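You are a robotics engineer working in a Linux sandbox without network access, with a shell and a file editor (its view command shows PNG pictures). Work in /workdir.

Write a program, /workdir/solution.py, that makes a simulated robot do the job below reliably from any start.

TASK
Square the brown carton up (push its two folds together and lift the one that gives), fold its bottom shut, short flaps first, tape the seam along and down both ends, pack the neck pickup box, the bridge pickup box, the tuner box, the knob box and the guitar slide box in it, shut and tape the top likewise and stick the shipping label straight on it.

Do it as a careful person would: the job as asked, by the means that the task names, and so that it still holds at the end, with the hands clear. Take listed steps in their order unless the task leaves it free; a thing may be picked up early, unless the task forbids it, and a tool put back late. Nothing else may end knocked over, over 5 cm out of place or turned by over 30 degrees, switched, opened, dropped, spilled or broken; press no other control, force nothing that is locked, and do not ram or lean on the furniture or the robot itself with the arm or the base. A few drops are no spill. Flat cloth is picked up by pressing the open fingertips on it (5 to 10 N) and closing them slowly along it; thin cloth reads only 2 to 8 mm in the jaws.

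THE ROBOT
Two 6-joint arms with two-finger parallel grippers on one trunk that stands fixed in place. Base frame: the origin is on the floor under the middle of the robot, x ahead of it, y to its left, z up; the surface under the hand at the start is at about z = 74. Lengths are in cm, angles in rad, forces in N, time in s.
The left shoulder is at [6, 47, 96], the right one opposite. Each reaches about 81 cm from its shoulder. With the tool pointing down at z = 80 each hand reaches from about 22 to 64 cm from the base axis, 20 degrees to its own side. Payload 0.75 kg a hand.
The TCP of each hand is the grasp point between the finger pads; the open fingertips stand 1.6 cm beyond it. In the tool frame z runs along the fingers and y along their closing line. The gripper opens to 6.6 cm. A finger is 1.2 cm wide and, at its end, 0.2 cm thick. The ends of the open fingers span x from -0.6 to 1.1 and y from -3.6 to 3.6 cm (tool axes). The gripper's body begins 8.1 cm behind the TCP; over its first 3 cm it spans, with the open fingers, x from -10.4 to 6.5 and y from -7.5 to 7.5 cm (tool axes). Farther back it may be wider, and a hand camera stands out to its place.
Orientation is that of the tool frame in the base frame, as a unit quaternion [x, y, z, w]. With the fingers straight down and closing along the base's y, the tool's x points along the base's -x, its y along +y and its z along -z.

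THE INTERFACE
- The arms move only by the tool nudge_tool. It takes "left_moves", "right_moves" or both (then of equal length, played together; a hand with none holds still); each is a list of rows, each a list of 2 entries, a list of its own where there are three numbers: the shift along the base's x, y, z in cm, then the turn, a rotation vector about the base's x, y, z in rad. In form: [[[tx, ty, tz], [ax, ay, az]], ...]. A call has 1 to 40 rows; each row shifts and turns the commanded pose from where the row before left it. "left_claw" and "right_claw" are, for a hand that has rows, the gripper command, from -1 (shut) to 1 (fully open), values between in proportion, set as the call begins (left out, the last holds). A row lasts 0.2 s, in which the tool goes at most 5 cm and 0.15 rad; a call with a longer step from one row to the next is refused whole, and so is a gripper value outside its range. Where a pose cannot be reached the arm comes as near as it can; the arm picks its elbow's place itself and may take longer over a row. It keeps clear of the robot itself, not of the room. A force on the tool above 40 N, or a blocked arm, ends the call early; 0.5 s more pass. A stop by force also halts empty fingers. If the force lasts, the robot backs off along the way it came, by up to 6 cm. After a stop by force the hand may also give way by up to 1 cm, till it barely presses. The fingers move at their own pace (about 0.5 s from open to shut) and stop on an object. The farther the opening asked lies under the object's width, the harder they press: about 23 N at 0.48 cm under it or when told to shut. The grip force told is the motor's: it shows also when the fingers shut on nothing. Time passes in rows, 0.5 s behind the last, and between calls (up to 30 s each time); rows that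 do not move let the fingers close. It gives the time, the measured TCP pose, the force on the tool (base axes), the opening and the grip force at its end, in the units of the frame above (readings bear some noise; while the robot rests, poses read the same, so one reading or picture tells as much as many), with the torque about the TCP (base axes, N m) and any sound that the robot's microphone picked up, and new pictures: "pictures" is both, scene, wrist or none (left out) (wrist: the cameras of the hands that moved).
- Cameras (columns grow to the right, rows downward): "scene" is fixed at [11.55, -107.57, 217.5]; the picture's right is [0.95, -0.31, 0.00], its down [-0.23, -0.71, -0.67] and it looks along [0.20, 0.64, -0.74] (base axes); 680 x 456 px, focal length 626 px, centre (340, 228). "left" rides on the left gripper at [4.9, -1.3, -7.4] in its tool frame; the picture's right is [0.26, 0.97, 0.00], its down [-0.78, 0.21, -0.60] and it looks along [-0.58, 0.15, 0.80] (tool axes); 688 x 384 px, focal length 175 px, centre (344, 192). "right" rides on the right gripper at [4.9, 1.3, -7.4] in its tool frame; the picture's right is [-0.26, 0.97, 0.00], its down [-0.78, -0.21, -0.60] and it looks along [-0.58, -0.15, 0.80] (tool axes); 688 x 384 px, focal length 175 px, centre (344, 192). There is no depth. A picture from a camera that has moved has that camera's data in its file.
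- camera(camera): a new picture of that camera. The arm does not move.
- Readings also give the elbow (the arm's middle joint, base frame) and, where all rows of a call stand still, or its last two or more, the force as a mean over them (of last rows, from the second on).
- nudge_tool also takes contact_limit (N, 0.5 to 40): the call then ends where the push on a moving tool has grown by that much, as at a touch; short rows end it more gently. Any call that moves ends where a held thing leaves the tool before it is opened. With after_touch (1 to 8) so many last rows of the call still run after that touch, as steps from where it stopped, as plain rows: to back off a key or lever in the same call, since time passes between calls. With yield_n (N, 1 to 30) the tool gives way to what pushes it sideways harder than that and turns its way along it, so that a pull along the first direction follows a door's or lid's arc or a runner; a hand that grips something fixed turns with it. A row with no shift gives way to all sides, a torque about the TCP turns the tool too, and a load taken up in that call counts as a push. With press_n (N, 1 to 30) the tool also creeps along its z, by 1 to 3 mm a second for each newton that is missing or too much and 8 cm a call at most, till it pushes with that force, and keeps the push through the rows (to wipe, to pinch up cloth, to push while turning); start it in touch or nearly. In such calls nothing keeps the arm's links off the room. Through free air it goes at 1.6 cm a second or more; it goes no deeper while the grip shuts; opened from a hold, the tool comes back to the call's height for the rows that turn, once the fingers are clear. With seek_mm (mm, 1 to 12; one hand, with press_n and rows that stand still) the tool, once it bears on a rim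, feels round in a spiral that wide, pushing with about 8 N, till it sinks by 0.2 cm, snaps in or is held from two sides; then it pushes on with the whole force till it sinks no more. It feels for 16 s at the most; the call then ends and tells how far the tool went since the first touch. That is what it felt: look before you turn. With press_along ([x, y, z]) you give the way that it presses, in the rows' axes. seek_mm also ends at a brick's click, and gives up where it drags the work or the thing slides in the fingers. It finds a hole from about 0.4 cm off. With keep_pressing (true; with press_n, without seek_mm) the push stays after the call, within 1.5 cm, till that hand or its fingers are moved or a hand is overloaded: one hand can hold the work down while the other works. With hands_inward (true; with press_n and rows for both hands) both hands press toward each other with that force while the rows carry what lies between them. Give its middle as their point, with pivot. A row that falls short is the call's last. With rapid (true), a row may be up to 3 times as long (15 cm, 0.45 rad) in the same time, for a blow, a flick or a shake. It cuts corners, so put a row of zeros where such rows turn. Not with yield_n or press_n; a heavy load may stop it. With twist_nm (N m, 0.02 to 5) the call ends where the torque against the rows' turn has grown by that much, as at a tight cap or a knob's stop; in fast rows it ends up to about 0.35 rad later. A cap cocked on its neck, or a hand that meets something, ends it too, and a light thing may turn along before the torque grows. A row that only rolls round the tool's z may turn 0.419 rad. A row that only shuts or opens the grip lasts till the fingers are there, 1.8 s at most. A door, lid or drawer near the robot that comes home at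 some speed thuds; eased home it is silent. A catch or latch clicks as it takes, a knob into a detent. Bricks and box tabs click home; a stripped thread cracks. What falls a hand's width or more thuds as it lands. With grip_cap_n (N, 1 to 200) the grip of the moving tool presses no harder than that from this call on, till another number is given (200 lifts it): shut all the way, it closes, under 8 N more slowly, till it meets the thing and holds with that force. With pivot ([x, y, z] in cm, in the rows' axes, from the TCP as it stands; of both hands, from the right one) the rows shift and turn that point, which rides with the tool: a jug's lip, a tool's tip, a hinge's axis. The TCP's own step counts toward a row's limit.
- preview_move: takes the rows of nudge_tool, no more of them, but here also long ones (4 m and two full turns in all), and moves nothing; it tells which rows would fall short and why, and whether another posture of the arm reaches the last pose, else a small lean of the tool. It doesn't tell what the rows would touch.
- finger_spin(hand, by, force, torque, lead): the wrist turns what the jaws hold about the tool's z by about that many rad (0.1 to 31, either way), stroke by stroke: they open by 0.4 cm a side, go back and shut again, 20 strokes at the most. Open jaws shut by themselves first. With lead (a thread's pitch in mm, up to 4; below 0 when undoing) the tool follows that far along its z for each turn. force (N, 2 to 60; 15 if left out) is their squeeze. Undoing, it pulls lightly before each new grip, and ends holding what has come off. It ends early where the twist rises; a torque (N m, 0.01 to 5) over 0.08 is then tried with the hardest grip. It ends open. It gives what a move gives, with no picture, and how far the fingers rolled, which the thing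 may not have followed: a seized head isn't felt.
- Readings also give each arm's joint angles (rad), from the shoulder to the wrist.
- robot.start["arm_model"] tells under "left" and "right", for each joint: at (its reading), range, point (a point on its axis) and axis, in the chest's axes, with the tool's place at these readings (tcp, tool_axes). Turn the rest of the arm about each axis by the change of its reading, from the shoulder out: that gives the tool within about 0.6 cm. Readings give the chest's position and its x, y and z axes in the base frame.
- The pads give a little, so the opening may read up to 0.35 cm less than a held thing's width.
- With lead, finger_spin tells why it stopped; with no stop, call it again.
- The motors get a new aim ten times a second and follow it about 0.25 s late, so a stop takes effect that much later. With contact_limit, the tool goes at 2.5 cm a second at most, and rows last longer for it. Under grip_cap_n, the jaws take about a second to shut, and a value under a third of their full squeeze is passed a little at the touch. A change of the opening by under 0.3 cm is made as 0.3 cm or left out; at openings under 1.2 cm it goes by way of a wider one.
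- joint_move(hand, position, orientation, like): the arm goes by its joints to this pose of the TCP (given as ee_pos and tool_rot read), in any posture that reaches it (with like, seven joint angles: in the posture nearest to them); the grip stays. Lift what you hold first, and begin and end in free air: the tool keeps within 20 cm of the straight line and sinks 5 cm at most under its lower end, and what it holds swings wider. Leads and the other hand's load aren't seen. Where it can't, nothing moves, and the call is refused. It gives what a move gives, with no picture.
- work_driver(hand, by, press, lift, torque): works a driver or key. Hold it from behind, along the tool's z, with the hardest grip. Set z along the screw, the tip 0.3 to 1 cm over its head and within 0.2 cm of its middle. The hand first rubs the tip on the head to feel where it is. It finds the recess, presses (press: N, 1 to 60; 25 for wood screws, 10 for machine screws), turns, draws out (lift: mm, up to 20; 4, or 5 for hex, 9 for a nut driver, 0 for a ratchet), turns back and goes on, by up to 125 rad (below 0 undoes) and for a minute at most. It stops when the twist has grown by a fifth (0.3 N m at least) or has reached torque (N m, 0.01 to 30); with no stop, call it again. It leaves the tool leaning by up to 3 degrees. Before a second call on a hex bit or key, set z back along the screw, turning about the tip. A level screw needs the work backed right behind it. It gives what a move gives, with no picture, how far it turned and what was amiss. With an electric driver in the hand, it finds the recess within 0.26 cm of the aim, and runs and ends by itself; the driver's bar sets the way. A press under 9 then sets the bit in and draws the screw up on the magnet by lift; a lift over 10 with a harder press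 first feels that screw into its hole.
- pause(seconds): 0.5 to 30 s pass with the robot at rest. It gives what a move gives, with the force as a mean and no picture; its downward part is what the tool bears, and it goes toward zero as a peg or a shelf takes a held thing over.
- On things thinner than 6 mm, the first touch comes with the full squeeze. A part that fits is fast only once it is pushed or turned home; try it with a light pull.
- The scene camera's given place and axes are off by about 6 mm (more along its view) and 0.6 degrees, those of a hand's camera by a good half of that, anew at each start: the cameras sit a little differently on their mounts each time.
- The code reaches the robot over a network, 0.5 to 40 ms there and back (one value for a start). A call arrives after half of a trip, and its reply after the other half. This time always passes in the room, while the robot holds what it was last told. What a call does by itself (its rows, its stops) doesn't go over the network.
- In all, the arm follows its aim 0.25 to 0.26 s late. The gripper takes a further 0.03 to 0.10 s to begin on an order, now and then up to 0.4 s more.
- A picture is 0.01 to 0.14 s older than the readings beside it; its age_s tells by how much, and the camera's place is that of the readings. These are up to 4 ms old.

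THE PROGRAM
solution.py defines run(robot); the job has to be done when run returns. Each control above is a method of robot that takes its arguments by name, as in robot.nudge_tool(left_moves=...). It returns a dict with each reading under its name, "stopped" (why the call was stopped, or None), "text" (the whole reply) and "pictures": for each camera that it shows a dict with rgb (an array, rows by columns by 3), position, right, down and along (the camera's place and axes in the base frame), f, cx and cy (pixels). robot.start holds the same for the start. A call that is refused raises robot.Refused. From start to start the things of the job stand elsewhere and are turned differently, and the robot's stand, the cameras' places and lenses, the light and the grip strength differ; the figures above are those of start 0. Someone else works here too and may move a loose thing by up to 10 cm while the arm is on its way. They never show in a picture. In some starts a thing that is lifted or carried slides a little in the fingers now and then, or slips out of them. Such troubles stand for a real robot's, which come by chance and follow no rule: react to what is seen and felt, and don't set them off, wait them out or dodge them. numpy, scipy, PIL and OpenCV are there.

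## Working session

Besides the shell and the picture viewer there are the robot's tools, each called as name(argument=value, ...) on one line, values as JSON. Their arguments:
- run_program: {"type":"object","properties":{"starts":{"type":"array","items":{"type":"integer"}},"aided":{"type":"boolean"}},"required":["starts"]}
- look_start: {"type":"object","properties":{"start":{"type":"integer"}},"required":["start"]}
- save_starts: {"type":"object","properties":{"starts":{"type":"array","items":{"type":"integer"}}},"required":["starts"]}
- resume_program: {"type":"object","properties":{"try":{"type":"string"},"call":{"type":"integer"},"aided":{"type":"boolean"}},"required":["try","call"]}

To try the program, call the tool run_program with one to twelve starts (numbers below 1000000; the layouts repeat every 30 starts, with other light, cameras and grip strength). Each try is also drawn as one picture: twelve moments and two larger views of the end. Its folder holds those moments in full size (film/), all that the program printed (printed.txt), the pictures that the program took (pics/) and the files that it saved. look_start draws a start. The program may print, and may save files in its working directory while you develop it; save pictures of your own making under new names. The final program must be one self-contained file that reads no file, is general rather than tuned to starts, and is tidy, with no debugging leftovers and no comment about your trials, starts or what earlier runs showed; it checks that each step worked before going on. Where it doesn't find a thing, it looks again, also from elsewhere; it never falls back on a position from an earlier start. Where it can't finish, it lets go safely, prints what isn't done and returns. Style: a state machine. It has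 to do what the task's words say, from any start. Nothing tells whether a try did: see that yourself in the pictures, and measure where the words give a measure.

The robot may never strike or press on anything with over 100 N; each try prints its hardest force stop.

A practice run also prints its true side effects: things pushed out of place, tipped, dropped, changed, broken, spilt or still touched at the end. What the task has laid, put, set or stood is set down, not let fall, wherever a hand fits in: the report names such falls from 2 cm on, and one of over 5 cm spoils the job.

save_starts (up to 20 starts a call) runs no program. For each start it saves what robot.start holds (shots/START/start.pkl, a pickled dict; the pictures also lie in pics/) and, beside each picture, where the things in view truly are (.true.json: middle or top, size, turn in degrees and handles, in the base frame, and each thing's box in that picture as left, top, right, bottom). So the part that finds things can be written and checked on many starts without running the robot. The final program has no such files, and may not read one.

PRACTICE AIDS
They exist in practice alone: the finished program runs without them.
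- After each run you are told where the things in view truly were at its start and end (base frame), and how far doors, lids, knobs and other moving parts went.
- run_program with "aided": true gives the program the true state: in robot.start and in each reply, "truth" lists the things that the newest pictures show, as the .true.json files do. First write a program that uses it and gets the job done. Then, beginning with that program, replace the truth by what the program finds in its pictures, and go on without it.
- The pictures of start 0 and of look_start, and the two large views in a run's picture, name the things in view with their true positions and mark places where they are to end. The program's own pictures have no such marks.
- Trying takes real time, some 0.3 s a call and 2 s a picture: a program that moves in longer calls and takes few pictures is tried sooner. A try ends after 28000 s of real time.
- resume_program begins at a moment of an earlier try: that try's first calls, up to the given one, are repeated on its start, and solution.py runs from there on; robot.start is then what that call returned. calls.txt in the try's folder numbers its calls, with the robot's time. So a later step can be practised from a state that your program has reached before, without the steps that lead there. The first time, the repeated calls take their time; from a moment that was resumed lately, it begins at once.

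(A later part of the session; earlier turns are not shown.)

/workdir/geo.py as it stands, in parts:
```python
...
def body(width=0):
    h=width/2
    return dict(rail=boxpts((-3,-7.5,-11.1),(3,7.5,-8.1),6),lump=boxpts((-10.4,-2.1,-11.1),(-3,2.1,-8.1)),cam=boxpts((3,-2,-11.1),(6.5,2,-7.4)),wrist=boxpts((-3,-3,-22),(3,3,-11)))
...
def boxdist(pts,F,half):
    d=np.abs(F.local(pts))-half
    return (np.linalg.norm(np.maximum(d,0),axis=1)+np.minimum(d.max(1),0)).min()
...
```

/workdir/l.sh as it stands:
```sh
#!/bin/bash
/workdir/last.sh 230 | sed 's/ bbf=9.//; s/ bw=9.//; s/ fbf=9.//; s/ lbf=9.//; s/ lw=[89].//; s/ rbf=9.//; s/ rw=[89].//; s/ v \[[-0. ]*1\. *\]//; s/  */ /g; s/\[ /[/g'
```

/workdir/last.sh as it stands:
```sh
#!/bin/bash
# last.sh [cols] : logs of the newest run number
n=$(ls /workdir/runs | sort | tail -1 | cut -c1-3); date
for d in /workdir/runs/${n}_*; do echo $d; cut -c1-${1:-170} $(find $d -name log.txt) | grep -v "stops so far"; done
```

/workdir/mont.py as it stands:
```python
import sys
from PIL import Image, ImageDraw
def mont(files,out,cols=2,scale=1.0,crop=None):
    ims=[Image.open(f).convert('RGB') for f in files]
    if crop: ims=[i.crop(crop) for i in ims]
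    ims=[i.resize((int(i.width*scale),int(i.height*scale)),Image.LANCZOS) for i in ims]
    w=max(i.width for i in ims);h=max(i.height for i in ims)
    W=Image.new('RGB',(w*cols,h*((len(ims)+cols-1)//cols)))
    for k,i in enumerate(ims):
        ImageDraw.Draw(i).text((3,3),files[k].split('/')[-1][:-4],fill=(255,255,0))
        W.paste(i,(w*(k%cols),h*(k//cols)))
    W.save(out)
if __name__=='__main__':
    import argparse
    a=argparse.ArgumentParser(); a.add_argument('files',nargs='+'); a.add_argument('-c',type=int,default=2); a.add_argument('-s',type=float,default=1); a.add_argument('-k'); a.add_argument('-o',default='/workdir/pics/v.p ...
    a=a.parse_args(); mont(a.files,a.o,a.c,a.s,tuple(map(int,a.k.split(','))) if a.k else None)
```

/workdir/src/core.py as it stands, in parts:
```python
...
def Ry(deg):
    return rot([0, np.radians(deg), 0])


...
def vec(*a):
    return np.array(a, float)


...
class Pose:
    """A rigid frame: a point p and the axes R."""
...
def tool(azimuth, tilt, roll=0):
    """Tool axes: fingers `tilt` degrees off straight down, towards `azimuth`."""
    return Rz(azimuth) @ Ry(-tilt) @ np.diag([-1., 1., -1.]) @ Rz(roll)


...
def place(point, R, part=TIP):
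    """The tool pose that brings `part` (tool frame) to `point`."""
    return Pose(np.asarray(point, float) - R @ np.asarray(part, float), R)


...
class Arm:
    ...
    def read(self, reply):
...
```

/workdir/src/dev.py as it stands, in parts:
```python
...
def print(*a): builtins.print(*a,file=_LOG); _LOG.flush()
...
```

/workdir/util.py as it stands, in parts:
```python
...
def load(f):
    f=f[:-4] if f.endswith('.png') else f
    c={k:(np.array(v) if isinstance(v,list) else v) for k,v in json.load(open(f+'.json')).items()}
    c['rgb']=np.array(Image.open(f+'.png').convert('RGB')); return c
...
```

run_program(starts=[3,12,15,16], aided=true)

```text
start 3: the program ran to its end; ended at 46 s after 40 calls; force stops 1, the hardest at 40 N; side effects: ship carton back is still touched; picture: runs/102_start3/film.png
truly, at the start (base frame, cm): brown carton middle [43.2, 10.2, 74.2], turned -77.0 degrees; neck pickup box middle [36.5, 30.8, 75.8], turned 98.0 degrees; brown carton inside top [38.8, 9.2, 82.3], turned -77.0 degrees; bridge pickup box middle [51.2, 33.0, 75.8], turned -96.0 degrees; tuner box middle [40.3, 42.0, 75.7], turned 13.0 degrees; knob box middle [44.1, 52.0, 75.3], turned 49.0 degrees; guitar slide box middle [44.0, -39.5, 75.5], turned 65.0 degrees; shipping label middle [61.5, 40.8, 81.5], turned -79.0 degrees; brown carton back bottom flap middle [37.9, -7.4, 75.1], turned to 0.0 degrees (shut 90.0, open 0.0); brown carton front bottom flap middle [34.3, 8.1, 74.2], turned to 0.0 degrees (shut 90.0, open 0.0); brown carton left bottom flap middle [34.0, 11.2, 74.8], turned to 0.0 degrees (shut 90.0, open 0.0); brown carton back wall middle [46.8, -5.4, 75.1], turned to 178.0 degrees (shut 90.0, open 0.0); brown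 carton left wall middle [42.5, 13.1, 74.8], turned to 2.0 degrees (shut 90.0, open 0.0); brown carton left top flap middle [51.0, 15.1, 74.8], turned to 0.0 degrees (shut 90.0, open 0.0); brown carton back top flap middle [55.7, -3.4, 75.1], turned to 0.0 degrees (shut 90.0, open 0.0); brown carton front top flap middle [52.1, 12.2, 74.2], turned to 0.0 degrees (shut 90.0, open 0.0)
truly, at the end (base frame, cm): brown carton middle [49.2, 3.0, 74.2], turned -87.0 degrees; neck pickup box middle [36.5, 30.8, 75.8], turned 98.0 degrees; brown carton inside top [44.8, 2.7, 82.4], turned -87.0 degrees; bridge pickup box middle [51.2, 33.0, 75.8], turned -96.0 degrees; tuner box middle [40.3, 42.0, 75.7], turned 13.0 degrees; knob box middle [44.1, 52.0, 75.3], turned 49.0 degrees; guitar slide box middle [44.0, -39.5, 75.5], turned 65.0 degrees; shipping label middle [61.5, 40.8, 81.5], turned -79.0 degrees; brown carton left wall middle [49.1, 6.0, 74.8], turned to 2.0 degrees (shut 90.0, open 0.0); brown carton left top flap middle [57.8, 6.5, 74.8], turned to 0.0 degrees (shut 90.0, open 0.0); brown carton back wall middle [50.2, -13.0, 75.1], turned to 178.0 degrees (shut 90.0, open 0.0); brown carton left bottom flap middle [40.3, 5.5, 74.8], turned to 0.0 degrees (shut 90.0, open 0.0); brown carton front top flap middle [58.4, 3.6, 74.2], turned to 0.1 degrees (shut 90.0, open 0.0); brown carton back top flap middle [59.3, -12.4, 75.1], turned to 0.0 degrees (shut 90.0, open 0.0); brown carton back bottom flap middle [41.1, -13.5, 75.1], turned to 0.0 degrees (shut 90.0, open 0.0); brown carton front bottom flap middle [40.1, 2.5, 74.2], turned to 0.1 degrees (shut 90.0, open 0.0)
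truly, parts that move: brown carton back bottom flap turns from 90 (shut) to 0 (open) degrees: 0 at the start, 0 to 0 on the way, 0 at the end; brown carton front bottom flap turns from 90 (shut) to 0 (open) degrees: 0 at the start, 0 to 0.1 on the way, 0.1 at the end; brown carton left bottom flap turns from 90 (shut) to 0 (open) degrees: 0 at the start, 0 to 0 on the way, 0 at the end; brown carton back wall turns from 90 (shut) to 0 (open) degrees: 178 at the start, 178 to 178 on the way, 178 at the end; brown carton left wall turns from 90 (shut) to 0 (open) degrees: 2 at the start, 2 to 2 on the way, 2 at the end; brown carton left top flap turns from 90 (shut) to 0 (open) degrees: 0 at the start, 0 to 0 on the way, 0 at the end; brown carton back top flap turns from 90 (shut) to 0 (open) degrees: 0 at the start, 0 to 0 on the way, 0 at the end; brown carton front top flap turns from 90 (shut) to 0 (open) degrees: 0 at the start, 0 to 0.1 on the way, 0.1 at the end

start 12: the program ran to its end; ended at 199 s after 162 calls; force stops 1, the hardest at 52 N; side effects: ship carton front bottom is still touched; ship carton back bottom is still touched; picture: runs/102_start12/film.png
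truly, at the start (base frame, cm): neck pickup box middle [37.3, 36.0, 75.8], turned 102.0 degrees; brown carton inside top [48.0, 19.0, 82.3], turned -100.0 degrees; bridge pickup box middle [48.6, 43.7, 75.8], turned -38.0 degrees; tuner box middle [47.7, 57.3, 75.7], turned 120.0 degrees; knob box middle [58.5, 57.6, 75.3], turned 130.0 degrees; guitar slide box middle [57.4, -33.6, 75.5], turned -144.0 degrees; shipping label middle [63.1, 42.3, 81.5], turned -94.0 degrees; brown carton back bottom flap middle [40.7, 4.0, 75.1], turned to 0.0 degrees (shut 90.0, open 0.0); brown carton right bottom flap middle [40.6, 1.0, 74.5], turned to -0.0 degrees (shut 90.0, open 0.0); brown carton back wall middle [49.7, 2.5, 75.1], turned to 178.0 degrees (shut 90.0, open 0.0); brown carton right wall middle [49.2, -0.5, 74.5], turned to 2.0 degrees (shut 90.0, open 0.0); brown carton front bottom flap middle [43.4, 19.8, 74.2], turned to 0.0 degrees (shut 90.0, open 0.0); brown carton left bottom flap middle [44.3, 22.7, 74.8], turned to 0.0 degrees (shut 90.0, open 0.0); red tape gun middle [48.1, -16.8, 76.9], turned 1.0 degrees; brown carton left wall middle [52.9, 21.2, 74.8], turned to 2.0 degrees (shut 90.0, open 0.0); brown carton back top flap middle [58.7, 0.9, 75.1], turned to 0.0 degrees (shut 90.0, open 0.0)
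truly, at the end (base frame, cm): brown carton middle [38.2, 5.8, 89.9], turned -111.0 degrees; neck pickup box middle [37.3, 36.0, 75.8], turned 102.0 degrees; brown carton inside top [44.7, 2.1, 95.5], turned -111.0 degrees; bridge pickup box middle [48.6, 43.7, 75.8], turned -38.0 degrees; tuner box middle [47.7, 57.3, 75.7], turned 120.0 degrees; knob box middle [58.5, 57.6, 75.3], turned 130.0 degrees; guitar slide box middle [58.1, -38.1, 75.5], turned -174.0 degrees; shipping label middle [63.1, 42.3, 81.5], turned -94.0 degrees; brown carton left bottom flap middle [47.4, 8.7, 97.2], turned to 87.7 degrees (shut 90.0, open 0.0); brown carton back wall middle [53.3, -0.1, 92.5], turned to 88.5 degrees (shut 90.0, open 0.0); brown carton front bottom flap middle [36.9, 4.5, 98.8], turned to 8.9 degrees (shut 90.0, open 0.0); brown carton left wall middle [49.7, 13.1, 93.3], turned to 91.5 degrees (shut 90.0, open 0.0); brown carton right wall middle [41.8, -7.4, 89.1], turned to 91.5 degrees (shut 90.0, open 0.0); brown carton right bottom flap middle [42.0, -4.3, 94.8], turned to 83.4 degrees (shut 90.0, open 0.0); brown carton back bottom flap middle [49.4, -0.2, 100.3], turned to 34.7 degrees (shut 90.0, open 0.0); brown carton back top flap middle [55.3, 0.9, 83.6], turned to -1.3 degrees (shut 90.0, open 0.0)
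truly, parts that move: brown carton back bottom flap turns from 90 (shut) to 0 (open) degrees: 0 at the start, -1.4 to 61.9 on the way, 34.7 at the end; brown carton right bottom flap turns from 90 (shut) to 0 (open) degrees: -0 at the start, -23.4 to 110.1 on the way, 83.4 at the end; brown carton back wall turns from 90 (shut) to 0 (open) degrees: 178 at the start, 45 to 178 on the way, 88.5 at the end; brown carton right wall turns from 90 (shut) to 0 (open) degrees: 2 at the start, 2 to 135 on the way, 91.5 at the end; brown carton front bottom flap turns from 90 (shut) to 0 (open) degrees: 0 at the start, -1.4 to 45.5 on the way, 8.9 at the end; brown carton left bottom flap turns from 90 (shut) to 0 (open) degrees: 0 at the start, -23.7 to 115.1 on the way, 87.7 at the end; brown carton left wall turns from 90 (shut) to 0 (open) degrees: 2 at the start, 2 to 92.3 on the way, 91.5 at the end; brown carton back top flap turns from 90 (shut) to 0 (open) degrees: 0 at the start, -2 to 0 on the way, -1.3 at the end

start 15: the program ran to its end; ended at 45 s after 40 calls; force stops 1, the hardest at 40 N; side effects: ship carton back is still touched; picture: runs/102_start15/film.png
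truly, at the start (base frame, cm): brown carton middle [43.2, 8.9, 74.2], turned -78.0 degrees; neck pickup box middle [34.9, 30.2, 75.8], turned -80.0 degrees; brown carton inside top [38.9, 8.0, 82.3], turned -78.0 degrees; bridge pickup box middle [45.3, 34.0, 75.8], turned -90.0 degrees; tuner box middle [53.3, 53.9, 75.7], turned 165.0 degrees; knob box middle [47.7, 44.8, 75.3], turned -101.0 degrees; guitar slide box middle [57.9, -41.3, 75.5], turned 153.0 degrees; shipping label middle [61.2, 36.5, 81.5], turned -70.0 degrees; brown carton back bottom flap middle [37.6, -8.6, 75.1], turned to 0.0 degrees (shut 90.0, open 0.0); brown carton front bottom flap middle [34.3, 7.0, 74.2], turned to 0.0 degrees (shut 90.0, open 0.0); brown carton left bottom flap middle [34.1, 10.0, 74.8], turned to 0.0 degrees (shut 90.0, open 0.0); brown carton back wall middle [46.5, -6.8, 75.1], turned to 178.0 degrees (shut 90.0, open 0.0); brown carton left wall middle [42.6, 11.8, 74.8], turned to 2.0 degrees (shut 90.0, open 0.0); brown carton back top flap middle [55.4, -4.9, 75.1], turned to 0.0 degrees (shut 90.0, open 0.0); brown carton front top flap middle [52.2, 10.8, 74.2], turned to 0.0 degrees (shut 90.0, open 0.0); brown carton left top flap middle [51.2, 13.6, 74.8], turned to 0.0 degrees (shut 90.0, open 0.0)
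truly, at the end (base frame, cm): brown carton middle [46.2, 4.1, 74.2], turned -82.0 degrees; neck pickup box middle [34.9, 30.2, 75.8], turned -80.0 degrees; brown carton inside top [41.8, 3.5, 82.3], turned -82.0 degrees; bridge pickup box middle [45.3, 34.0, 75.8], turned -90.0 degrees; tuner box middle [53.3, 53.9, 75.7], turned 165.0 degrees; knob box middle [47.7, 44.8, 75.3], turned -101.0 degrees; shipping label middle [61.2, 36.5, 81.5], turned -70.0 degrees; brown carton left wall middle [45.8, 7.1, 74.8], turned to 2.0 degrees (shut 90.0, open 0.0); brown carton left top flap middle [54.5, 8.2, 74.8], turned to 0.0 degrees (shut 90.0, open 0.0); brown carton back wall middle [48.3, -11.7, 75.1], turned to 178.0 degrees (shut 90.0, open 0.0); brown carton left bottom flap middle [37.2, 6.0, 74.8], turned to 0.0 degrees (shut 90.0, open 0.0); brown carton front top flap middle [55.3, 5.3, 74.2], turned to 0.0 degrees (shut 90.0, open 0.0); brown carton front bottom flap middle [37.2, 2.9, 74.2], turned to 0.1 degrees (shut 90.0, open 0.0); brown carton back top flap middle [57.4, -10.5, 75.1], turned to 0.0 degrees (shut 90.0, open 0.0); brown carton back bottom flap middle [39.3, -12.9, 75.1], turned to 0.0 degrees (shut 90.0, open 0.0); label feeder middle [63.6, 37.4, 77.7], turned -70.0 degrees
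truly, parts that move: brown carton back bottom flap turns from 90 (shut) to 0 (open) degrees: 0 at the start, 0 to 0 on the way, 0 at the end; brown carton front bottom flap turns from 90 (shut) to 0 (open) degrees: 0 at the start, 0 to 0.1 on the way, 0.1 at the end; brown carton left bottom flap turns from 90 (shut) to 0 (open) degrees: 0 at the start, 0 to 0 on the way, 0 at the end; brown carton back wall turns from 90 (shut) to 0 (open) degrees: 178 at the start, 178 to 178 on the way, 178 at the end; brown carton left wall turns from 90 (shut) to 0 (open) degrees: 2 at the start, 2 to 2 on the way, 2 at the end; brown carton back top flap turns from 90 (shut) to 0 (open) degrees: 0 at the start, 0 to 0 on the way, 0 at the end; brown carton front top flap turns from 90 (shut) to 0 (open) degrees: 0 at the start, 0 to 0 on the way, 0 at the end; brown carton left top flap turns from 90 (shut) to 0 (open) degrees: 0 at the start, 0 to 0 on the way, 0 at the end

start 16: the program ran to its end; ended at 69 s after 66 calls; force stops 1, the hardest at 40 N; side effects: ship carton back is still touched; picture: runs/102_start16/film.png
truly, at the start (base frame, cm): brown carton middle [38.3, 13.3, 74.2], turned -68.0 degrees; neck pickup box middle [47.1, 32.4, 75.8], turned -16.0 degrees; brown carton inside top [34.2, 11.6, 82.3], turned -68.0 degrees; bridge pickup box middle [64.8, 9.1, 75.8], turned -76.0 degrees; tuner box middle [36.2, 52.9, 75.7], turned 89.0 degrees; knob box middle [63.1, 32.9, 75.3], turned -141.0 degrees; guitar slide box middle [51.8, -40.8, 75.5], turned 28.0 degrees; shipping label middle [48.8, 47.1, 81.5], turned -105.0 degrees; brown carton back bottom flap middle [35.8, -5.0, 75.1], turned to 0.0 degrees (shut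 90.0, open 0.0); brown carton front bottom flap middle [29.9, 9.9, 74.2], turned to 0.0 degrees (shut 90.0, open 0.0); brown carton left bottom flap middle [29.1, 12.8, 74.8], turned to 0.0 degrees (shut 90.0, open 0.0); brown carton right bottom flap middle [37.3, -7.6, 74.5], turned to -0.0 degrees (shut 90.0, open 0.0); brown carton back wall middle [44.3, -1.6, 75.1], turned to 178.0 degrees (shut 90.0, open 0.0); brown carton left wall middle [37.2, 16.1, 74.8], turned to 2.0 degrees (shut 90.0, open 0.0); brown carton right wall middle [45.4, -4.4, 74.5], turned to 2.0 degrees (shut 90.0, open 0.0); brown carton back top flap middle [52.8, 1.8, 75.1], turned to 0.0 degrees (shut 90.0, open 0.0)
truly, at the end (base frame, cm): brown carton middle [38.7, 12.7, 74.2], turned -68.0 degrees; neck pickup box middle [47.1, 32.4, 75.8], turned -16.0 degrees; brown carton inside top [34.6, 11.0, 82.4], turned -68.0 degrees; bridge pickup box middle [36.5, 38.0, 75.8], turned -19.0 degrees; knob box middle [63.1, 32.9, 75.3], turned -141.0 degrees; guitar slide box middle [51.8, -40.8, 75.5], turned 28.0 degrees; shipping label middle [48.8, 47.1, 81.5], turned -105.0 degrees; brown carton left wall middle [37.5, 15.5, 74.8], turned to 2.0 degrees (shut 90.0, open 0.0); brown carton back wall middle [44.8, -2.1, 75.1], turned to 178.0 degrees (shut 90.0, open 0.0); brown carton left top flap middle [45.6, 18.8, 74.8], turned to 0.0 degrees (shut 90.0, open 0.0); brown carton left bottom flap middle [29.4, 12.2, 74.8], turned to 0.0 degrees (shut 90.0, open 0.0); brown carton right bottom flap middle [37.8, -8.2, 74.5], turned to -0.0 degrees (shut 90.0, open 0.0); brown carton front bottom flap middle [30.2, 9.2, 74.2], turned to 0.1 degrees (shut 90.0, open 0.0); brown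 carton back top flap middle [53.2, 1.4, 75.1], turned to 0.0 degrees (shut 90.0, open 0.0); brown carton back bottom flap middle [36.3, -5.6, 75.1], turned to 0.0 degrees (shut 90.0, open 0.0); label feeder middle [51.3, 46.4, 77.7], turned -105.0 degrees
truly, parts that move: brown carton back bottom flap turns from 90 (shut) to 0 (open) degrees: 0 at the start, 0 to 0 on the way, 0 at the end; brown carton front bottom flap turns from 90 (shut) to 0 (open) degrees: 0 at the start, 0 to 0.1 on the way, 0.1 at the end; brown carton left bottom flap turns from 90 (shut) to 0 (open) degrees: 0 at the start, 0 to 0 on the way, 0 at the end; brown carton right bottom flap turns from 90 (shut) to 0 (open) degrees: -0 at the start, -0 to -0 on the way, -0 at the end; brown carton back wall turns from 90 (shut) to 0 (open) degrees: 178 at the start, 178 to 178 on the way, 178 at the end; brown carton left wall turns from 90 (shut) to 0 (open) degrees: 2 at the start, 2 to 2 on the way, 2 at the end; brown carton right wall turns from 90 (shut) to 0 (open) degrees: 2 at the start, 2 to 2 on the way, 2 at the end; brown carton back top flap turns from 90 (shut) to 0 (open) degrees: 0 at the start, 0 to 0 on the way, 0 at the end
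```

```bash
cd /workdir && ./l.sh | cut -c1-200 | grep -v "^BOX t [0-9. ]*$" | awk '/runs/{print} !/runs/{print}' | head -120
```

```text
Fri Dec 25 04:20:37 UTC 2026
/workdir/runs/102_start12
STOP stopped in row 1 (right hand): the force on the tool passed its limit at 52 N (the reading
gun r tip [44.16 -19.31 74.77] F [-4. -5. 3.] w 3.28
lay r tip [47.78 -62.14 74.9 ] F [-4. 1. 7.] w 3.32
===== clear 28.4
grasp 0.35647003085907963 (8, 0.0, 0)
got r tip [57.4 -33.5 75.66] F [-10. -3. 4.] w 3.04
relocate guitar slide box 0.42828777240969185 [58. -37.21 75.5 ] -179.3360002992734
===== carry 51.7
floors 0.17073477437330667 -0.02743251349729975
 l tip [-20.46 0.26 0.13] F [-10. 10. 5.] w 0.0
 r tip [19.19 1.32 -0.18] F [-18. -18. 10.] w 0.0
 l tip [-20.8 1.67 0.05] F [-10. 14. 6.] w 0.0
 r tip [18.69 0.88 -0.01] F [6. 1. -5.] w 0.0
carry [-0.54 -16.34 0. ] -100.0 left over [0.88 0.3 0. ] -88.0
===== open 71.1
floors 0.2820378691688661 -0.08698743891837069
pin l tip [2.86 -11.49 0.51] F [-10. 15. 18.] w 0.0
45 t 95.0 bw=140 lw=40 
top t 103.1 bw=45 rw=135 ([52.0, 2.4, 74.2], -86.0, 0)
rest t 108.1 ([52.0, 2.4, 74.2], -85.0, 0)
top t 114.7 bw=45 rw=135 ([52.0, 2.4, 74.2], -85.0, 0)
rest t 119.7 bw=89 ([52.0, 2.4, 74.2], -85.0, 0)
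free t 121.3 bw=89 ([52.0, 2.4, 74.2], -85.0, 0)
===== stand 121.3
BOX t 121.3 [52.02 2.53 82.36] u [0.08 -1. 0. ] v [1. 0.08 -0. ] bw=89
 l tip [2. 11.3 8.72] F [2. -4. 0.] w 0.24
 r tip [2.01 -11.54 8.56] F [2. 4. 0.] w 0.24
BOX t 133.6 [52.25 1.69 82.42] u [0.09 -1. -0.02] v [1. 0.09 0. ] lbf=-2 rbf=3
BOX t 135.7 [52.22 1.72 90.38] u [0.07 -1. -0.03] v [1. 0.07 -0.01] rbf=2
BOX t 141.8 [44.04 -0.06 88.17] u [-0.01 -1. 0.04] v [0.09 -0.04 -1. ] lbf=-18 rbf=-23
BOX t 143.2 [43.48 -0.59 87. ] u [-0. -1. 0.] v [0.03 -0. -1. ] lbf=-24 rbf=-22
BOX t 144.3 [44.28 -0.11 87.13] u [0. -1. -0.] lbf=-7 rbf=-8
BOX t 145.9 [44.28 -0.11 87.13] u [0. -1. -0.] lbf=-7 rbf=-8
===== tuck 145.9
BOX t 145.9 [44.28 -0.11 87.13] u [0. -1. -0.] lbf=-7 rbf=-8
down l [-0.01 6.57 3.55] [2. -3. 7.] 0 w0.0 r [-0.02 -6.49 3.65] [0. 2. 7.] 1 w0.0
BOX t 154.5 [44.12 -0.22 87.13] u [0. -1. -0.] lbf=115 rbf=106
up l [0.26 14.02 9.17] [9. -6. -2.] 0 w0.0 r [-0.04 -6.48 3.56] [2. 1. 6.] 1 w0.0
fork l [-9.41 6.99 4.29] [2. -1. 7.] 2 w6.6 r [-0.05 -6.51 3.43] [0. 1. 7.] 1 w0.0
fork l [-8.06 7.13 4.21] [-6. 4. 2.] 1 w4.0 r [-0.06 -6.51 3.41] [-0. 1. 6.] 1 w0.0
30 l [-7.64 6.94 4.99] [-8. 4. 3.] 2 w3.0 r [0.01 -6.62 3.35] [-1. 1. 5.] 1 w0.0
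STOP stopped in row 4 (left hand): the held thing left the tool; the commanded pose is now the 
47 l [-6.43 7.06 6.16] [-9. 5. 8.] 2 w1.3 r [-0.06 -6.49 3.41] [-2. -0. -1.] 1 w0.0
anchor l [-6.4 7.06 6.19] [-0. 2. 14.] 0 w1.3 r [0.01 -6.53 3.42] [-2. -1. 0.] 1 w0.0
BOX t 170.4 [45.3 -0.22 87.12] u [-0.04 -1. 0. ] bw=89 fbf=38 rbf=108
out l [-6.33 7.04 6.17] [0. 0. 13.] 0 w1.2 r [0.31 -11.54 16.53] [2. 1. -5.] 0 w0.0
BOX t 173.2 [45.32 -0.22 87.13] u [-0.04 -1. 0. ] bw=89 fbf=39 ftf=2 rbf=87
far l [-7.57 6.87 6.28] [-1. 1. 14.] 1 w1.4 r [12.25 -1.82 11.19] [-14. -10. -2.] 0 w0.0
30 l [-7.65 6.82 6.3 ] [-6. 5. 15.] 1 w1.4 r [6.41 -0.85 11.62] [17. 12. 2.] 2 w0.0
90 l [-7.91 6.72 6.22] [-6. 4. 14.] 2 w1.3 r [2.43 -1.12 8.19] [10. 7. 19.] 4 w0.0
off l [-7.8 6.75 6.31] [-1. 0. 14.] 1 w1.4 r [5.25 -0.23 11.31] [-10. -8. -2.] 0 w0.0
BOX t 185.0 [44.98 -0.25 87.13] u [-0.04 -1. -0. ] bbf=30 bw=89 fbf=39 ftf=4 rbf=88
90 l [-7.65 6.69 6.21] [-7. 4. 13.] 2 w1.3 r [2.77 -1.01 7.74] [11. 8. 16.] 4 w0.0
pressed l [-7.67 6.69 6.2 ] [-7. 4. 14.] 2 w1.3 r [2.75 -1.02 7.72] [10. 7. 16.] 0 w0.0
BOX t 189.8 [44.56 -0.25 87.1 ] u [-0.06 -1. 0. ] v [0.01 -0. -1. ] bbf=62 bw=88 fbf=46 ftf=9 rbf=89
left out l [-8.15 13.76 7. ] [5. -8. 4.] 0 w2.9 r [2.66 -1.53 5.32] [2. -1. 11.] 2 w0.0
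BOX t 192.6 [41.53 3.57 87.09] u [-0.41 -0.91 -0. ] v [0.01 -0. -1. ] bbf=43 btf=-2 bw=88 fbf=23 rbf=88
near l [-9.61 9.23 10.18] [-10. 16. -1.] 0 w0.2 r [10.05 -3.79 3.86] [3. -11. 3.] 4 w0.0
STOP stopped in row 13 (right hand): the arm was blocked; the commanded pose is now the measure
FAILED Failed('stopped in row 13 (right hand): the arm was blocked; the commanded pose is now the measured one')
/workdir/runs/102_start15
gun r tip [54.24 -24.35 74.6 ] F [-7. -5. 9.] w 2.23
lay r tip [48.06 -62.05 74.7 ] F [-7. 1. 6.] w 2.2
===== clear 28.8
===== carry 28.8
floors 0.1806090776866455 0.4267381375818388
 l tip [-19.66 0.23 0.2 ] F [-17. 18. 16.] w 0.0
 r tip [19.72 0.55 0.37] F [-12. -14. 9.] w 0.0
STOP stopped in row 11 (left hand): the force on the tool passed its limit at 40 N (the reading
FAILED Failed('stopped in row 11 (left hand): the force on the tool passed its limit at 40 N (the readings are from after the stop); the commanded pose is now the measured one')
/workdir/runs/102_start16
gun r tip [41.63 -25.28 74.6 ] F [-5. -5. 8.] w 2.18
lay r tip [47.76 -61.89 74.46] F [-3. 0. 1.] w 2.18
===== clear 29.9
grasp 16.48118131779791 (20, -2.35, 24)
got l tip [64.95 10.99 75.84] F [-17. 10. 6.] w 5.86
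relocate bridge pickup box 4.033064729348031 [36. 37.33 75.8 ] -17.860094070679068
===== carry 54.2
floors 0.32091597712156383 0.5939864931134509
 l tip [-19.67 0. 0.25] F [-17. 18. 19.] w 0.0
 r tip [19.79 0.58 0.45] F [-8. -12. 4.] w 0.0
STOP stopped in row 3 (left hand): the force on the tool passed its limit at 40 N (the readings
FAILED Failed('stopped in row 3 (left hand): the force on the tool passed its limit at 40 N (the readings are from after the stop); the commanded pose is now the measured one')
/workdir/runs/102_start3
gun r tip [54.51 -22.41 74.52] F [-7. -3. 5.] w 2.17
lay r tip [47.62 -61.59 74.36] F [-11. 1. 10.] w 2.17
===== clear 28.9
===== carry 28.9
floors 0.14072956590827915 0.40509378617831543
 l tip [-19.17 0.31 0.19] F [-14. 13. 13.] w 0.0
 r tip [19.57 0.63 0.45] F [-10. -12. 4.] w 0.0
STOP stopped in row 17 (left hand): the force on the tool passed its limit at 40 N (the reading
FAILED Failed('stopped in row 17 (left hand): the force on the tool passed its limit at 40 N (the readings are from after the stop); the commanded pose is now the measured one')
```

```bash
cd /workdir && sed 's/ bw=9.//; s/ lw=[89].//; s/ rw=[89].//; s/ v \[[-0. ]*1\. *\]//; s/  */ /g; s/\[ /[/g' runs/081_start7/log.txt | head -38 | cut -c1-150; python3 - <<'E'
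import pickle,os
D=pickle.load(open('runs/102_start12/data.pkl','rb')); P=sorted(f for f in os.listdir('runs/102_start12/pics') if f.endswith('png'))
print(len(D),len(P),P[:4])
for d,p in list(zip(D,P[len(P)-len(D):]))[-26:]: print(p,d['cam'],d['time'],end='; ')
E
```

```text
BOX t 115.4 [40.99 -0.09 87.12] u [0.01 -1. 0. ] bw=88 lbf=-8 rbf=-8
down l [0.07 6.55 3.36] [2. -3. 7.] 1 w0.0 r [0.18 -6.39 3.39] [1. 2. 6.] 1 w0.0
BOX t 124.1 [40.77 -0.09 87.12] u [0.01 -1. 0. ] bw=88 lbf=117 rbf=117
up l [0.08 14.05 8.93] [10. -5. -2.] 0 w0.0 r [0.1 -6.45 3.22] [1. 1. 4.] 1 w0.0
BOX t 126.5 [40.74 -0.51 87.5 ] u [0.01 -1. -0.03] v [-0. 0.03 -1. ] bw=89 lbf=59 rbf=117
fork l [-8.07 7.05 4.52] [2. -2. 6.] 1 w4.0 r [0.07 -6.45 3.09] [-0. 1. 4.] 1 w0.0
BOX t 131.8 [40.68 -0.28 87.13] u [0.02 -1. 0. ] bw=88 lbf=107 rbf=119
30 l [-7.87 7.03 4.94] [-8. 4. 3.] 2 w3.0 r [0.05 -6.46 3.05] [-0. 1. 6.] 1 w0.0
BOX t 134.2 [41.52 -0.22 87.13] u [0. -1. 0.] bw=88 fbf=9 lbf=110 rbf=120
STOP stopped in row 4 (left hand): the held thing left the tool; the commanded pose is now the 
47 l [-6.51 7.14 5.79] [-10. 7. 7.] 2 w1.4 r [0.04 -6.42 3.14] [1. 0. -1.] 1 w0.0
BOX t 137.4 [42.11 -0.23 87.26] u [-0.03 -1. 0. ] v [-0.02 -0. -1. ] bw=88 fbf=40 lbf=99 rbf=120
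anchor l [-6.47 7.09 5.59] [-8. 7. 13.] 0 w1.3 r [0.29 -6.69 3.1 ] [1. 0. -0.] 1 w0.0
BOX t 139.0 [42.19 -0.28 87.1 ] u [-0.03 -1. -0. ] bw=88 fbf=41 lbf=99 rbf=120
out l [-6.44 6.92 5.6 ] [-4. 4. 14.] 1 w1.2 r [0.46 -11.31 16.07] [2. 1. -5.] 0 w0.0
BOX t 141.7 [42.12 -0.49 87.12] u [-0.04 -1. 0. ] bw=88 fbf=42 lbf=90 rbf=88
BOX t 141.7 [42.12 -0.49 87.12] u [-0.04 -1. 0. ] bw=88 fbf=42 lbf=90 rbf=88
far l [-7.83 6.96 5.69] [-3. 3. 14.] 1 w1.4 r [10.71 0.11 12.18] [-12. -8. -2.] 0 w0.0
BOX t 144.1 [42.24 -0.49 87.12] u [-0.03 -1. 0. ] bw=88 fbf=41 lbf=90 rbf=88
30 l [-8.05 6.95 5.72] [-6. 7. 16.] 1 w1.4 r [7.12 -1.19 12.5 ] [18. 11. 4.] 3 w0.0
BOX t 147.1 [42.03 -0.52 87.12] u [-0.04 -1. -0. ] bbf=19 bw=88 fbf=41 lbf=90 rbf=88
90 l [-8.01 6.77 5.65] [-1. 0. 13.] 1 w1.3 r [1.61 -1.3 6.37] [2. 1. 9.] 2 w0.0
BOX t 150.8 [41.83 -0.64 87.12] u [-0.06 -1. -0. ] bbf=87 bw=88 fbf=42 lbf=90 rbf=89
off l [-7.97 6.77 5.67] [-0. -1. 15.] 1 w1.3 r [5.18 -0.35 11.37] [-8. -6. -2.] 0 w0.0
BOX t 152.8 [41.85 -0.67 87.13] u [-0.06 -1. -0. ] bbf=43 bw=88 fbf=42 ftf=2 lbf=90 rbf=88
BOX t 152.8 [41.85 -0.67 87.13] u [-0.06 -1. -0. ] bbf=43 bw=88 fbf=42 ftf=2 lbf=90 rbf=88
90 l [-7.83 6.78 5.66] [-1. -1. 12.] 1 w1.3 r [2.2 -0.97 6.32] [5. 3. 8.] 1 w0.0
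BOX t 155.8 [41.87 -0.64 87.12] u [-0.06 -1. -0. ] bbf=88 bw=88 fbf=42 lbf=90 rbf=90
pressed l [-7.83 6.77 5.64] [-2. 1. 14.] 1 w1.2 r [2.52 -0.96 6.13] [5. 1. 13.] 0 w0.0
BOX t 157.6 [41.83 -0.64 87.12] u [-0.06 -1. -0. ] bbf=89 bw=88 fbf=45 lbf=90 rbf=90
left out l [-7.25 15.27 5.15] [10. -5. -4.] 0 w3.0 r [2.34 -0.81 5.99] [4. 2. 16.] 1 w0.0
BOX t 160.3 [41.76 -0.64 87.12] u [-0.06 -1. -0. ] bbf=90 bw=88 fbf=47 lbf=90 rbf=90
BOX t 160.3 [41.76 -0.64 87.12] u [-0.06 -1. -0. ] bbf=90 bw=88 fbf=47 lbf=90 rbf=90
near l [-10.22 5.47 11.62] [-5. 6. -1.] 0 w0.0 r [2.42 -0.83 6. ] [3. 1. 15.] 1 w0.0
BOX t 163.7 [41.73 -0.63 87.12] u [-0.06 -1. -0. ] bbf=90 btf=3 bw=88 fbf=47 lbf=90 rbf=90
45 l [-3.56 5.4 10.25] [-9. 6. -0.] 0 w0.0 r [2.42 -0.83 6. ] [4. 2. 15.] 1 w0.0
BOX t 166.6 [41.72 -0.63 87.12] u [-0.06 -1. -0. ] bbf=90 btf=3 bw=88 fbf=47 lbf=90 rbf=90
88 l [-1.76 4.75 5.75] [0. -1. 9.] 1 w0.0 r [2.13 -0.37 5.94] [1. 1. 15.] 2 w0.0
81 84 ['000_left.png', '000_right.png', '000_scene.png', '003_scene.png']
129_scene.png scene 133.6; 131_scene.png scene 135.7; 132_left.png left 135.7; 133_right.png right 135.7; 135_scene.png scene 141.8; 137_scene.png scene 143.2; 139_scene.png scene 144.3; 141_scene.png scene 145.9; 142_scene.png scene 145.9; 143_left.png left 145.9; 144_right.png right 145.9; 148_scene.png scene 154.5; 159_scene.png scene 170.4; 161_scene.png scene 173.2; 162_left.png left 173.2; 163_right.png right 173.2; 169_scene.png scene 185.0; 170_left.png left 185.0; 171_right.png right 185.0; 174_scene.png scene 189.8; 176_scene.png scene 192.6; 177_left.png left 192.6; 178_right.png right 192.6; 181_scene.png scene 199.2; 182_left.png left 199.2; 183_right.png right 199.2; 
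```

```bash
cd /workdir && python3 mont.py runs/102_start12/pics/{161_scene,162_left,163_right,169_scene,170_left,171_right}.png -c 3 -s .9
```

```text
(no output)
```

View /workdir/pics/v.png

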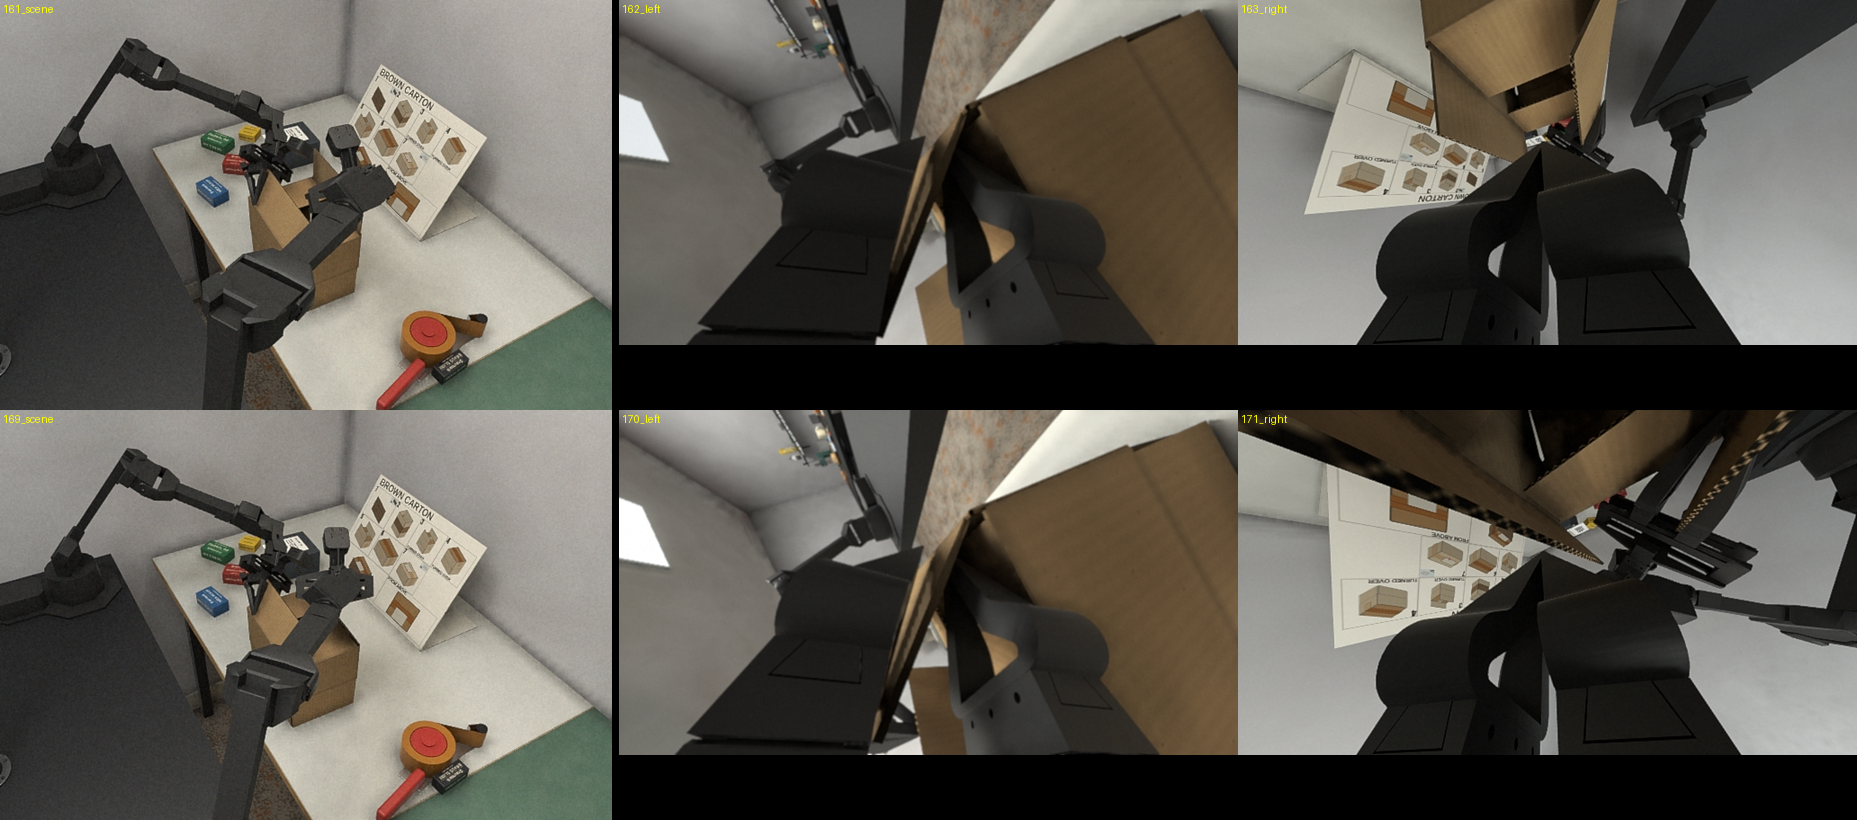

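```bash
cd /workdir && cat > /tmp/g.py <<'E'
exec(open('/workdir/geo.py').read().split("if __name__")[0])
def fork(y, z, lean=0., gap=4., x=-6.1,tilt=42,az=-90):
    return place((x, y, z), Ry(lean) @ tool(az, tilt), (.25, gap / 2, 1.6))
def dense(w):
    P=[]
    for s in (-1,1):
        for t in np.linspace(0,1,40):
            for x in np.linspace(-.35-2.65*t,.85+2.15*t,7):
                for y in np.linspace(0,.2+3.4*t,4): P.append((x,s*(w/2+y),1.6-9.7*t))
    return np.array(P)
for lean,tilt,az,y in ((54,42,-90,7.3),(45,42,-90,7.3),(40,42,-90,7.3),(45,30,-90,7.3),(45,35,-90,8.3),(45,42,-75,7.3),(45,42,-90,8.8)):
    T=fork(y,4.9,lean,1.4,-7.2,tilt,az); P=np.vstack([T(dense(1.4))]+[T(v) for v in body().values()])
    ins=P[(P[:,1]<11.4)]; e=P[np.abs(P[:,1]-11.2)<.3]
    far=min(boxdist(P,Pose((8.15,0,5.05),Ry(-a))@Pose((0,0,4)),vec(.15,11.1,4)) for a in range(0,92,4))
    print(lean,tilt,az,y,'lowest over end wall',e[:,2].min().round(2),'far flap clear',far.round(2),'max x inside',ins[:,0].max().round(1),'wall clear',boxdist(P,Pose((0,0,-.2)),vec(8.3,11.3,5.05)).round(2), 'finger x',T.R[:,1].round(2))
E
python3 /tmp/g.py; python3 mont.py runs/102_start12/pics/00[3-9]*.png runs/102_start12/pics/01[0-3]*.png -c 3 -s .8; ls runs/102_start12/pics | grep png | head -14 | tr '\n' ' '; head -24 runs/102_start12/calls.txt | tr '\n' ';'
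```

```text
54 42 -90 7.3 lowest over end wall 4.77 far flap clear -0.14 max x inside 7.0 wall clear -0.35 finger x [ 0.59  0.   -0.81]
45 42 -90 7.3 lowest over end wall 5.16 far flap clear -0.07 max x inside 5.5 wall clear -0.38 finger x [ 0.71  0.   -0.71]
40 42 -90 7.3 lowest over end wall 5.38 far flap clear 0.25 max x inside 4.5 wall clear -0.39 finger x [ 0.77  0.   -0.64]
45 30 -90 7.3 lowest over end wall 5.83 far flap clear -0.15 max x inside 6.5 wall clear -0.3 finger x [ 0.71  0.   -0.71]
45 35 -90 8.3 lowest over end wall 5.24 far flap clear -0.05 max x inside 5.5 wall clear -0.33 finger x [ 0.71  0.   -0.71]
45 42 -75 7.3 lowest over end wall 5.72 far flap clear 1.03 max x inside 5.4 wall clear -0.29 finger x [ 0.68  0.26 -0.68]
45 42 -90 8.8 lowest over end wall 4.82 far flap clear 1.01 max x inside 5.5 wall clear -0.38 finger x [ 0.71  0.   -0.71]
000_left.png 000_right.png 000_scene.png 003_scene.png 004_left.png 005_right.png 006_scene.png 007_right.png 008_scene.png 009_right.png 011_scene.png 012_right.png 028_scene.png 029_scene.png 1 5.4 s nudge_tool;2 5.4 s camera;3 5.4 s camera;4 5.5 s camera;5 5.5 s camera;6 5.5 s camera;7 5.5 s camera;8 5.6 s camera;9 9.9 s nudge_tool;10 9.9 s camera;11 9.9 s camera;12 10.7 s nudge_tool;13 12.2 s nudge_tool;14 12.9 s nudge_tool;15 13.7 s nudge_tool;16 14.4 s nudge_tool;17 15.1 s nudge_tool;18 16.5 s nudge_tool;19 20.0 s nudge_tool;20 22.9 s nudge_tool;21 24.4 s nudge_tool;22 25.9 s nudge_tool;23 28.4 s nudge_tool;24 28.4 s camera;
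```

View /workdir/pics/v.png

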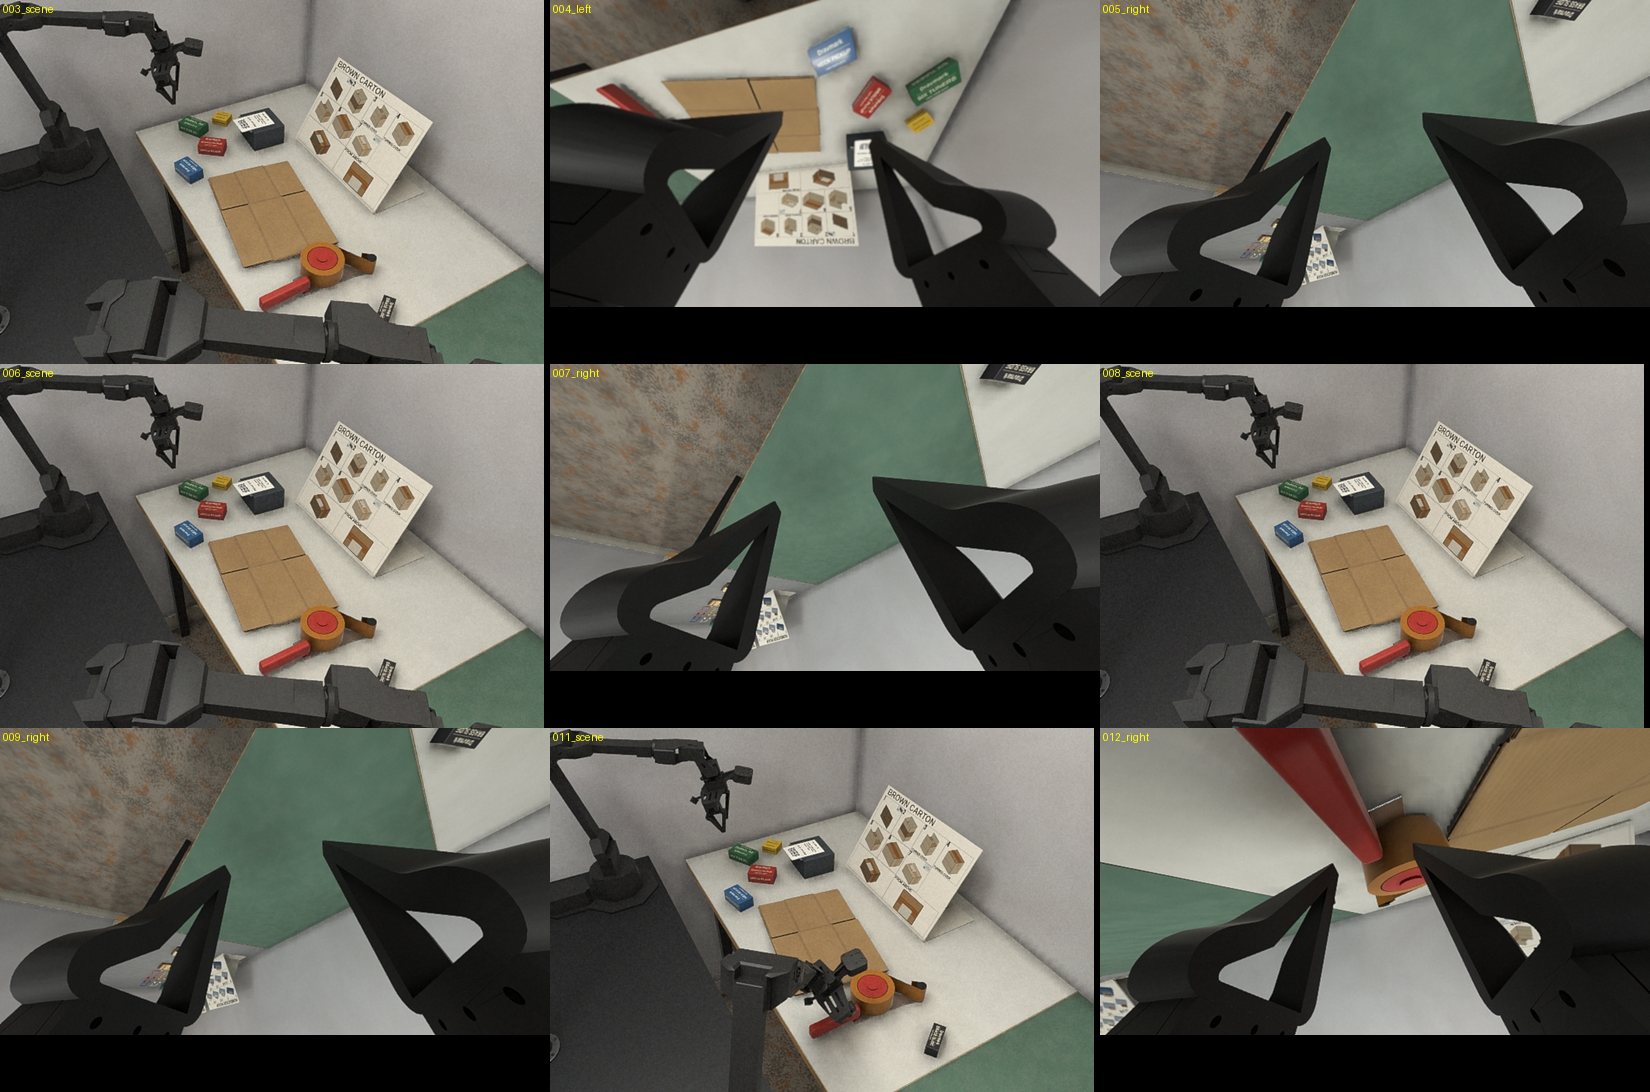

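```bash
cd /workdir && cat >> /tmp/g.py <<'E'
print()
def half(w,s):
    P=dense(w); return P[P[:,1]*s>0]
for lean,tilt,az,y,gap in ((54,42,-90,7.3,1.4),(54,42,-90,8.8,1.4),(50,42,-82,8.5,1.4),(54,42,-80,8.3,1.4),(54,42,-80,8.3,1.0),(54,36,-80,8.5,1.4),(58,42,-75,8,1.4),(54,50,-85,8.3,1.2),(50,42,-90,8.8,1.0)):
  for x in (-7.2,):
    z=4.9; T=fork(y,z,lean,gap,x,tilt,az); P=T(dense(gap)); z+=max(0,4.85-P[np.abs(P[:,1]-11.2)<.2][:,2].min())
    T=fork(y,z,lean,gap,x,tilt,az); P=np.vstack([T(dense(gap))]+[T(v) for v in body().values()])
    flap=lambda s,a:(Pose((8.15*s,0,5.05),Ry(-s*a))@Pose((0,0,4)),vec(.15,11.1,4))
    far=min(boxdist(P,*flap(1,a)) for a in range(0,92,4))
    def ang(s):
        Q=T(half(gap,s)); Q=Q[Q[:,1]<11.1]; return np.degrees(np.arctan2(Q[:,0]+8.15,Q[:,2]-5.05))
    print(lean,tilt,az,y,gap,'tip z',round(z,2),'far clear',far.round(2),'near flap between',ang(-1).max().round(),ang(1).min().round())
E
python3 /tmp/g.py | tail -9
```

```text
54 42 -90 7.3 1.4 tip z 4.98 far clear -0.14 near flap between 49.0 58.0
54 42 -90 8.8 1.4 tip z 5.1 far clear -0.11 near flap between 46.0 59.0
50 42 -82 8.5 1.4 tip z 4.9 far clear 0.47 near flap between 42.0 53.0
54 42 -80 8.3 1.4 tip z 4.9 far clear -0.04 near flap between 45.0 55.0
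54 42 -80 8.3 1.0 tip z 4.9 far clear -0.11 near flap between 48.0 55.0
54 36 -80 8.5 1.4 tip z 4.9 far clear -0.09 near flap between 47.0 55.0
58 42 -75 8 1.4 tip z 4.9 far clear -0.14 near flap between 48.0 53.0
54 50 -85 8.3 1.2 tip z 5.11 far clear -0.03 near flap between 45.0 57.0
50 42 -90 8.8 1.0 tip z 5.01 far clear 0.27 near flap between 47.0 56.0
```

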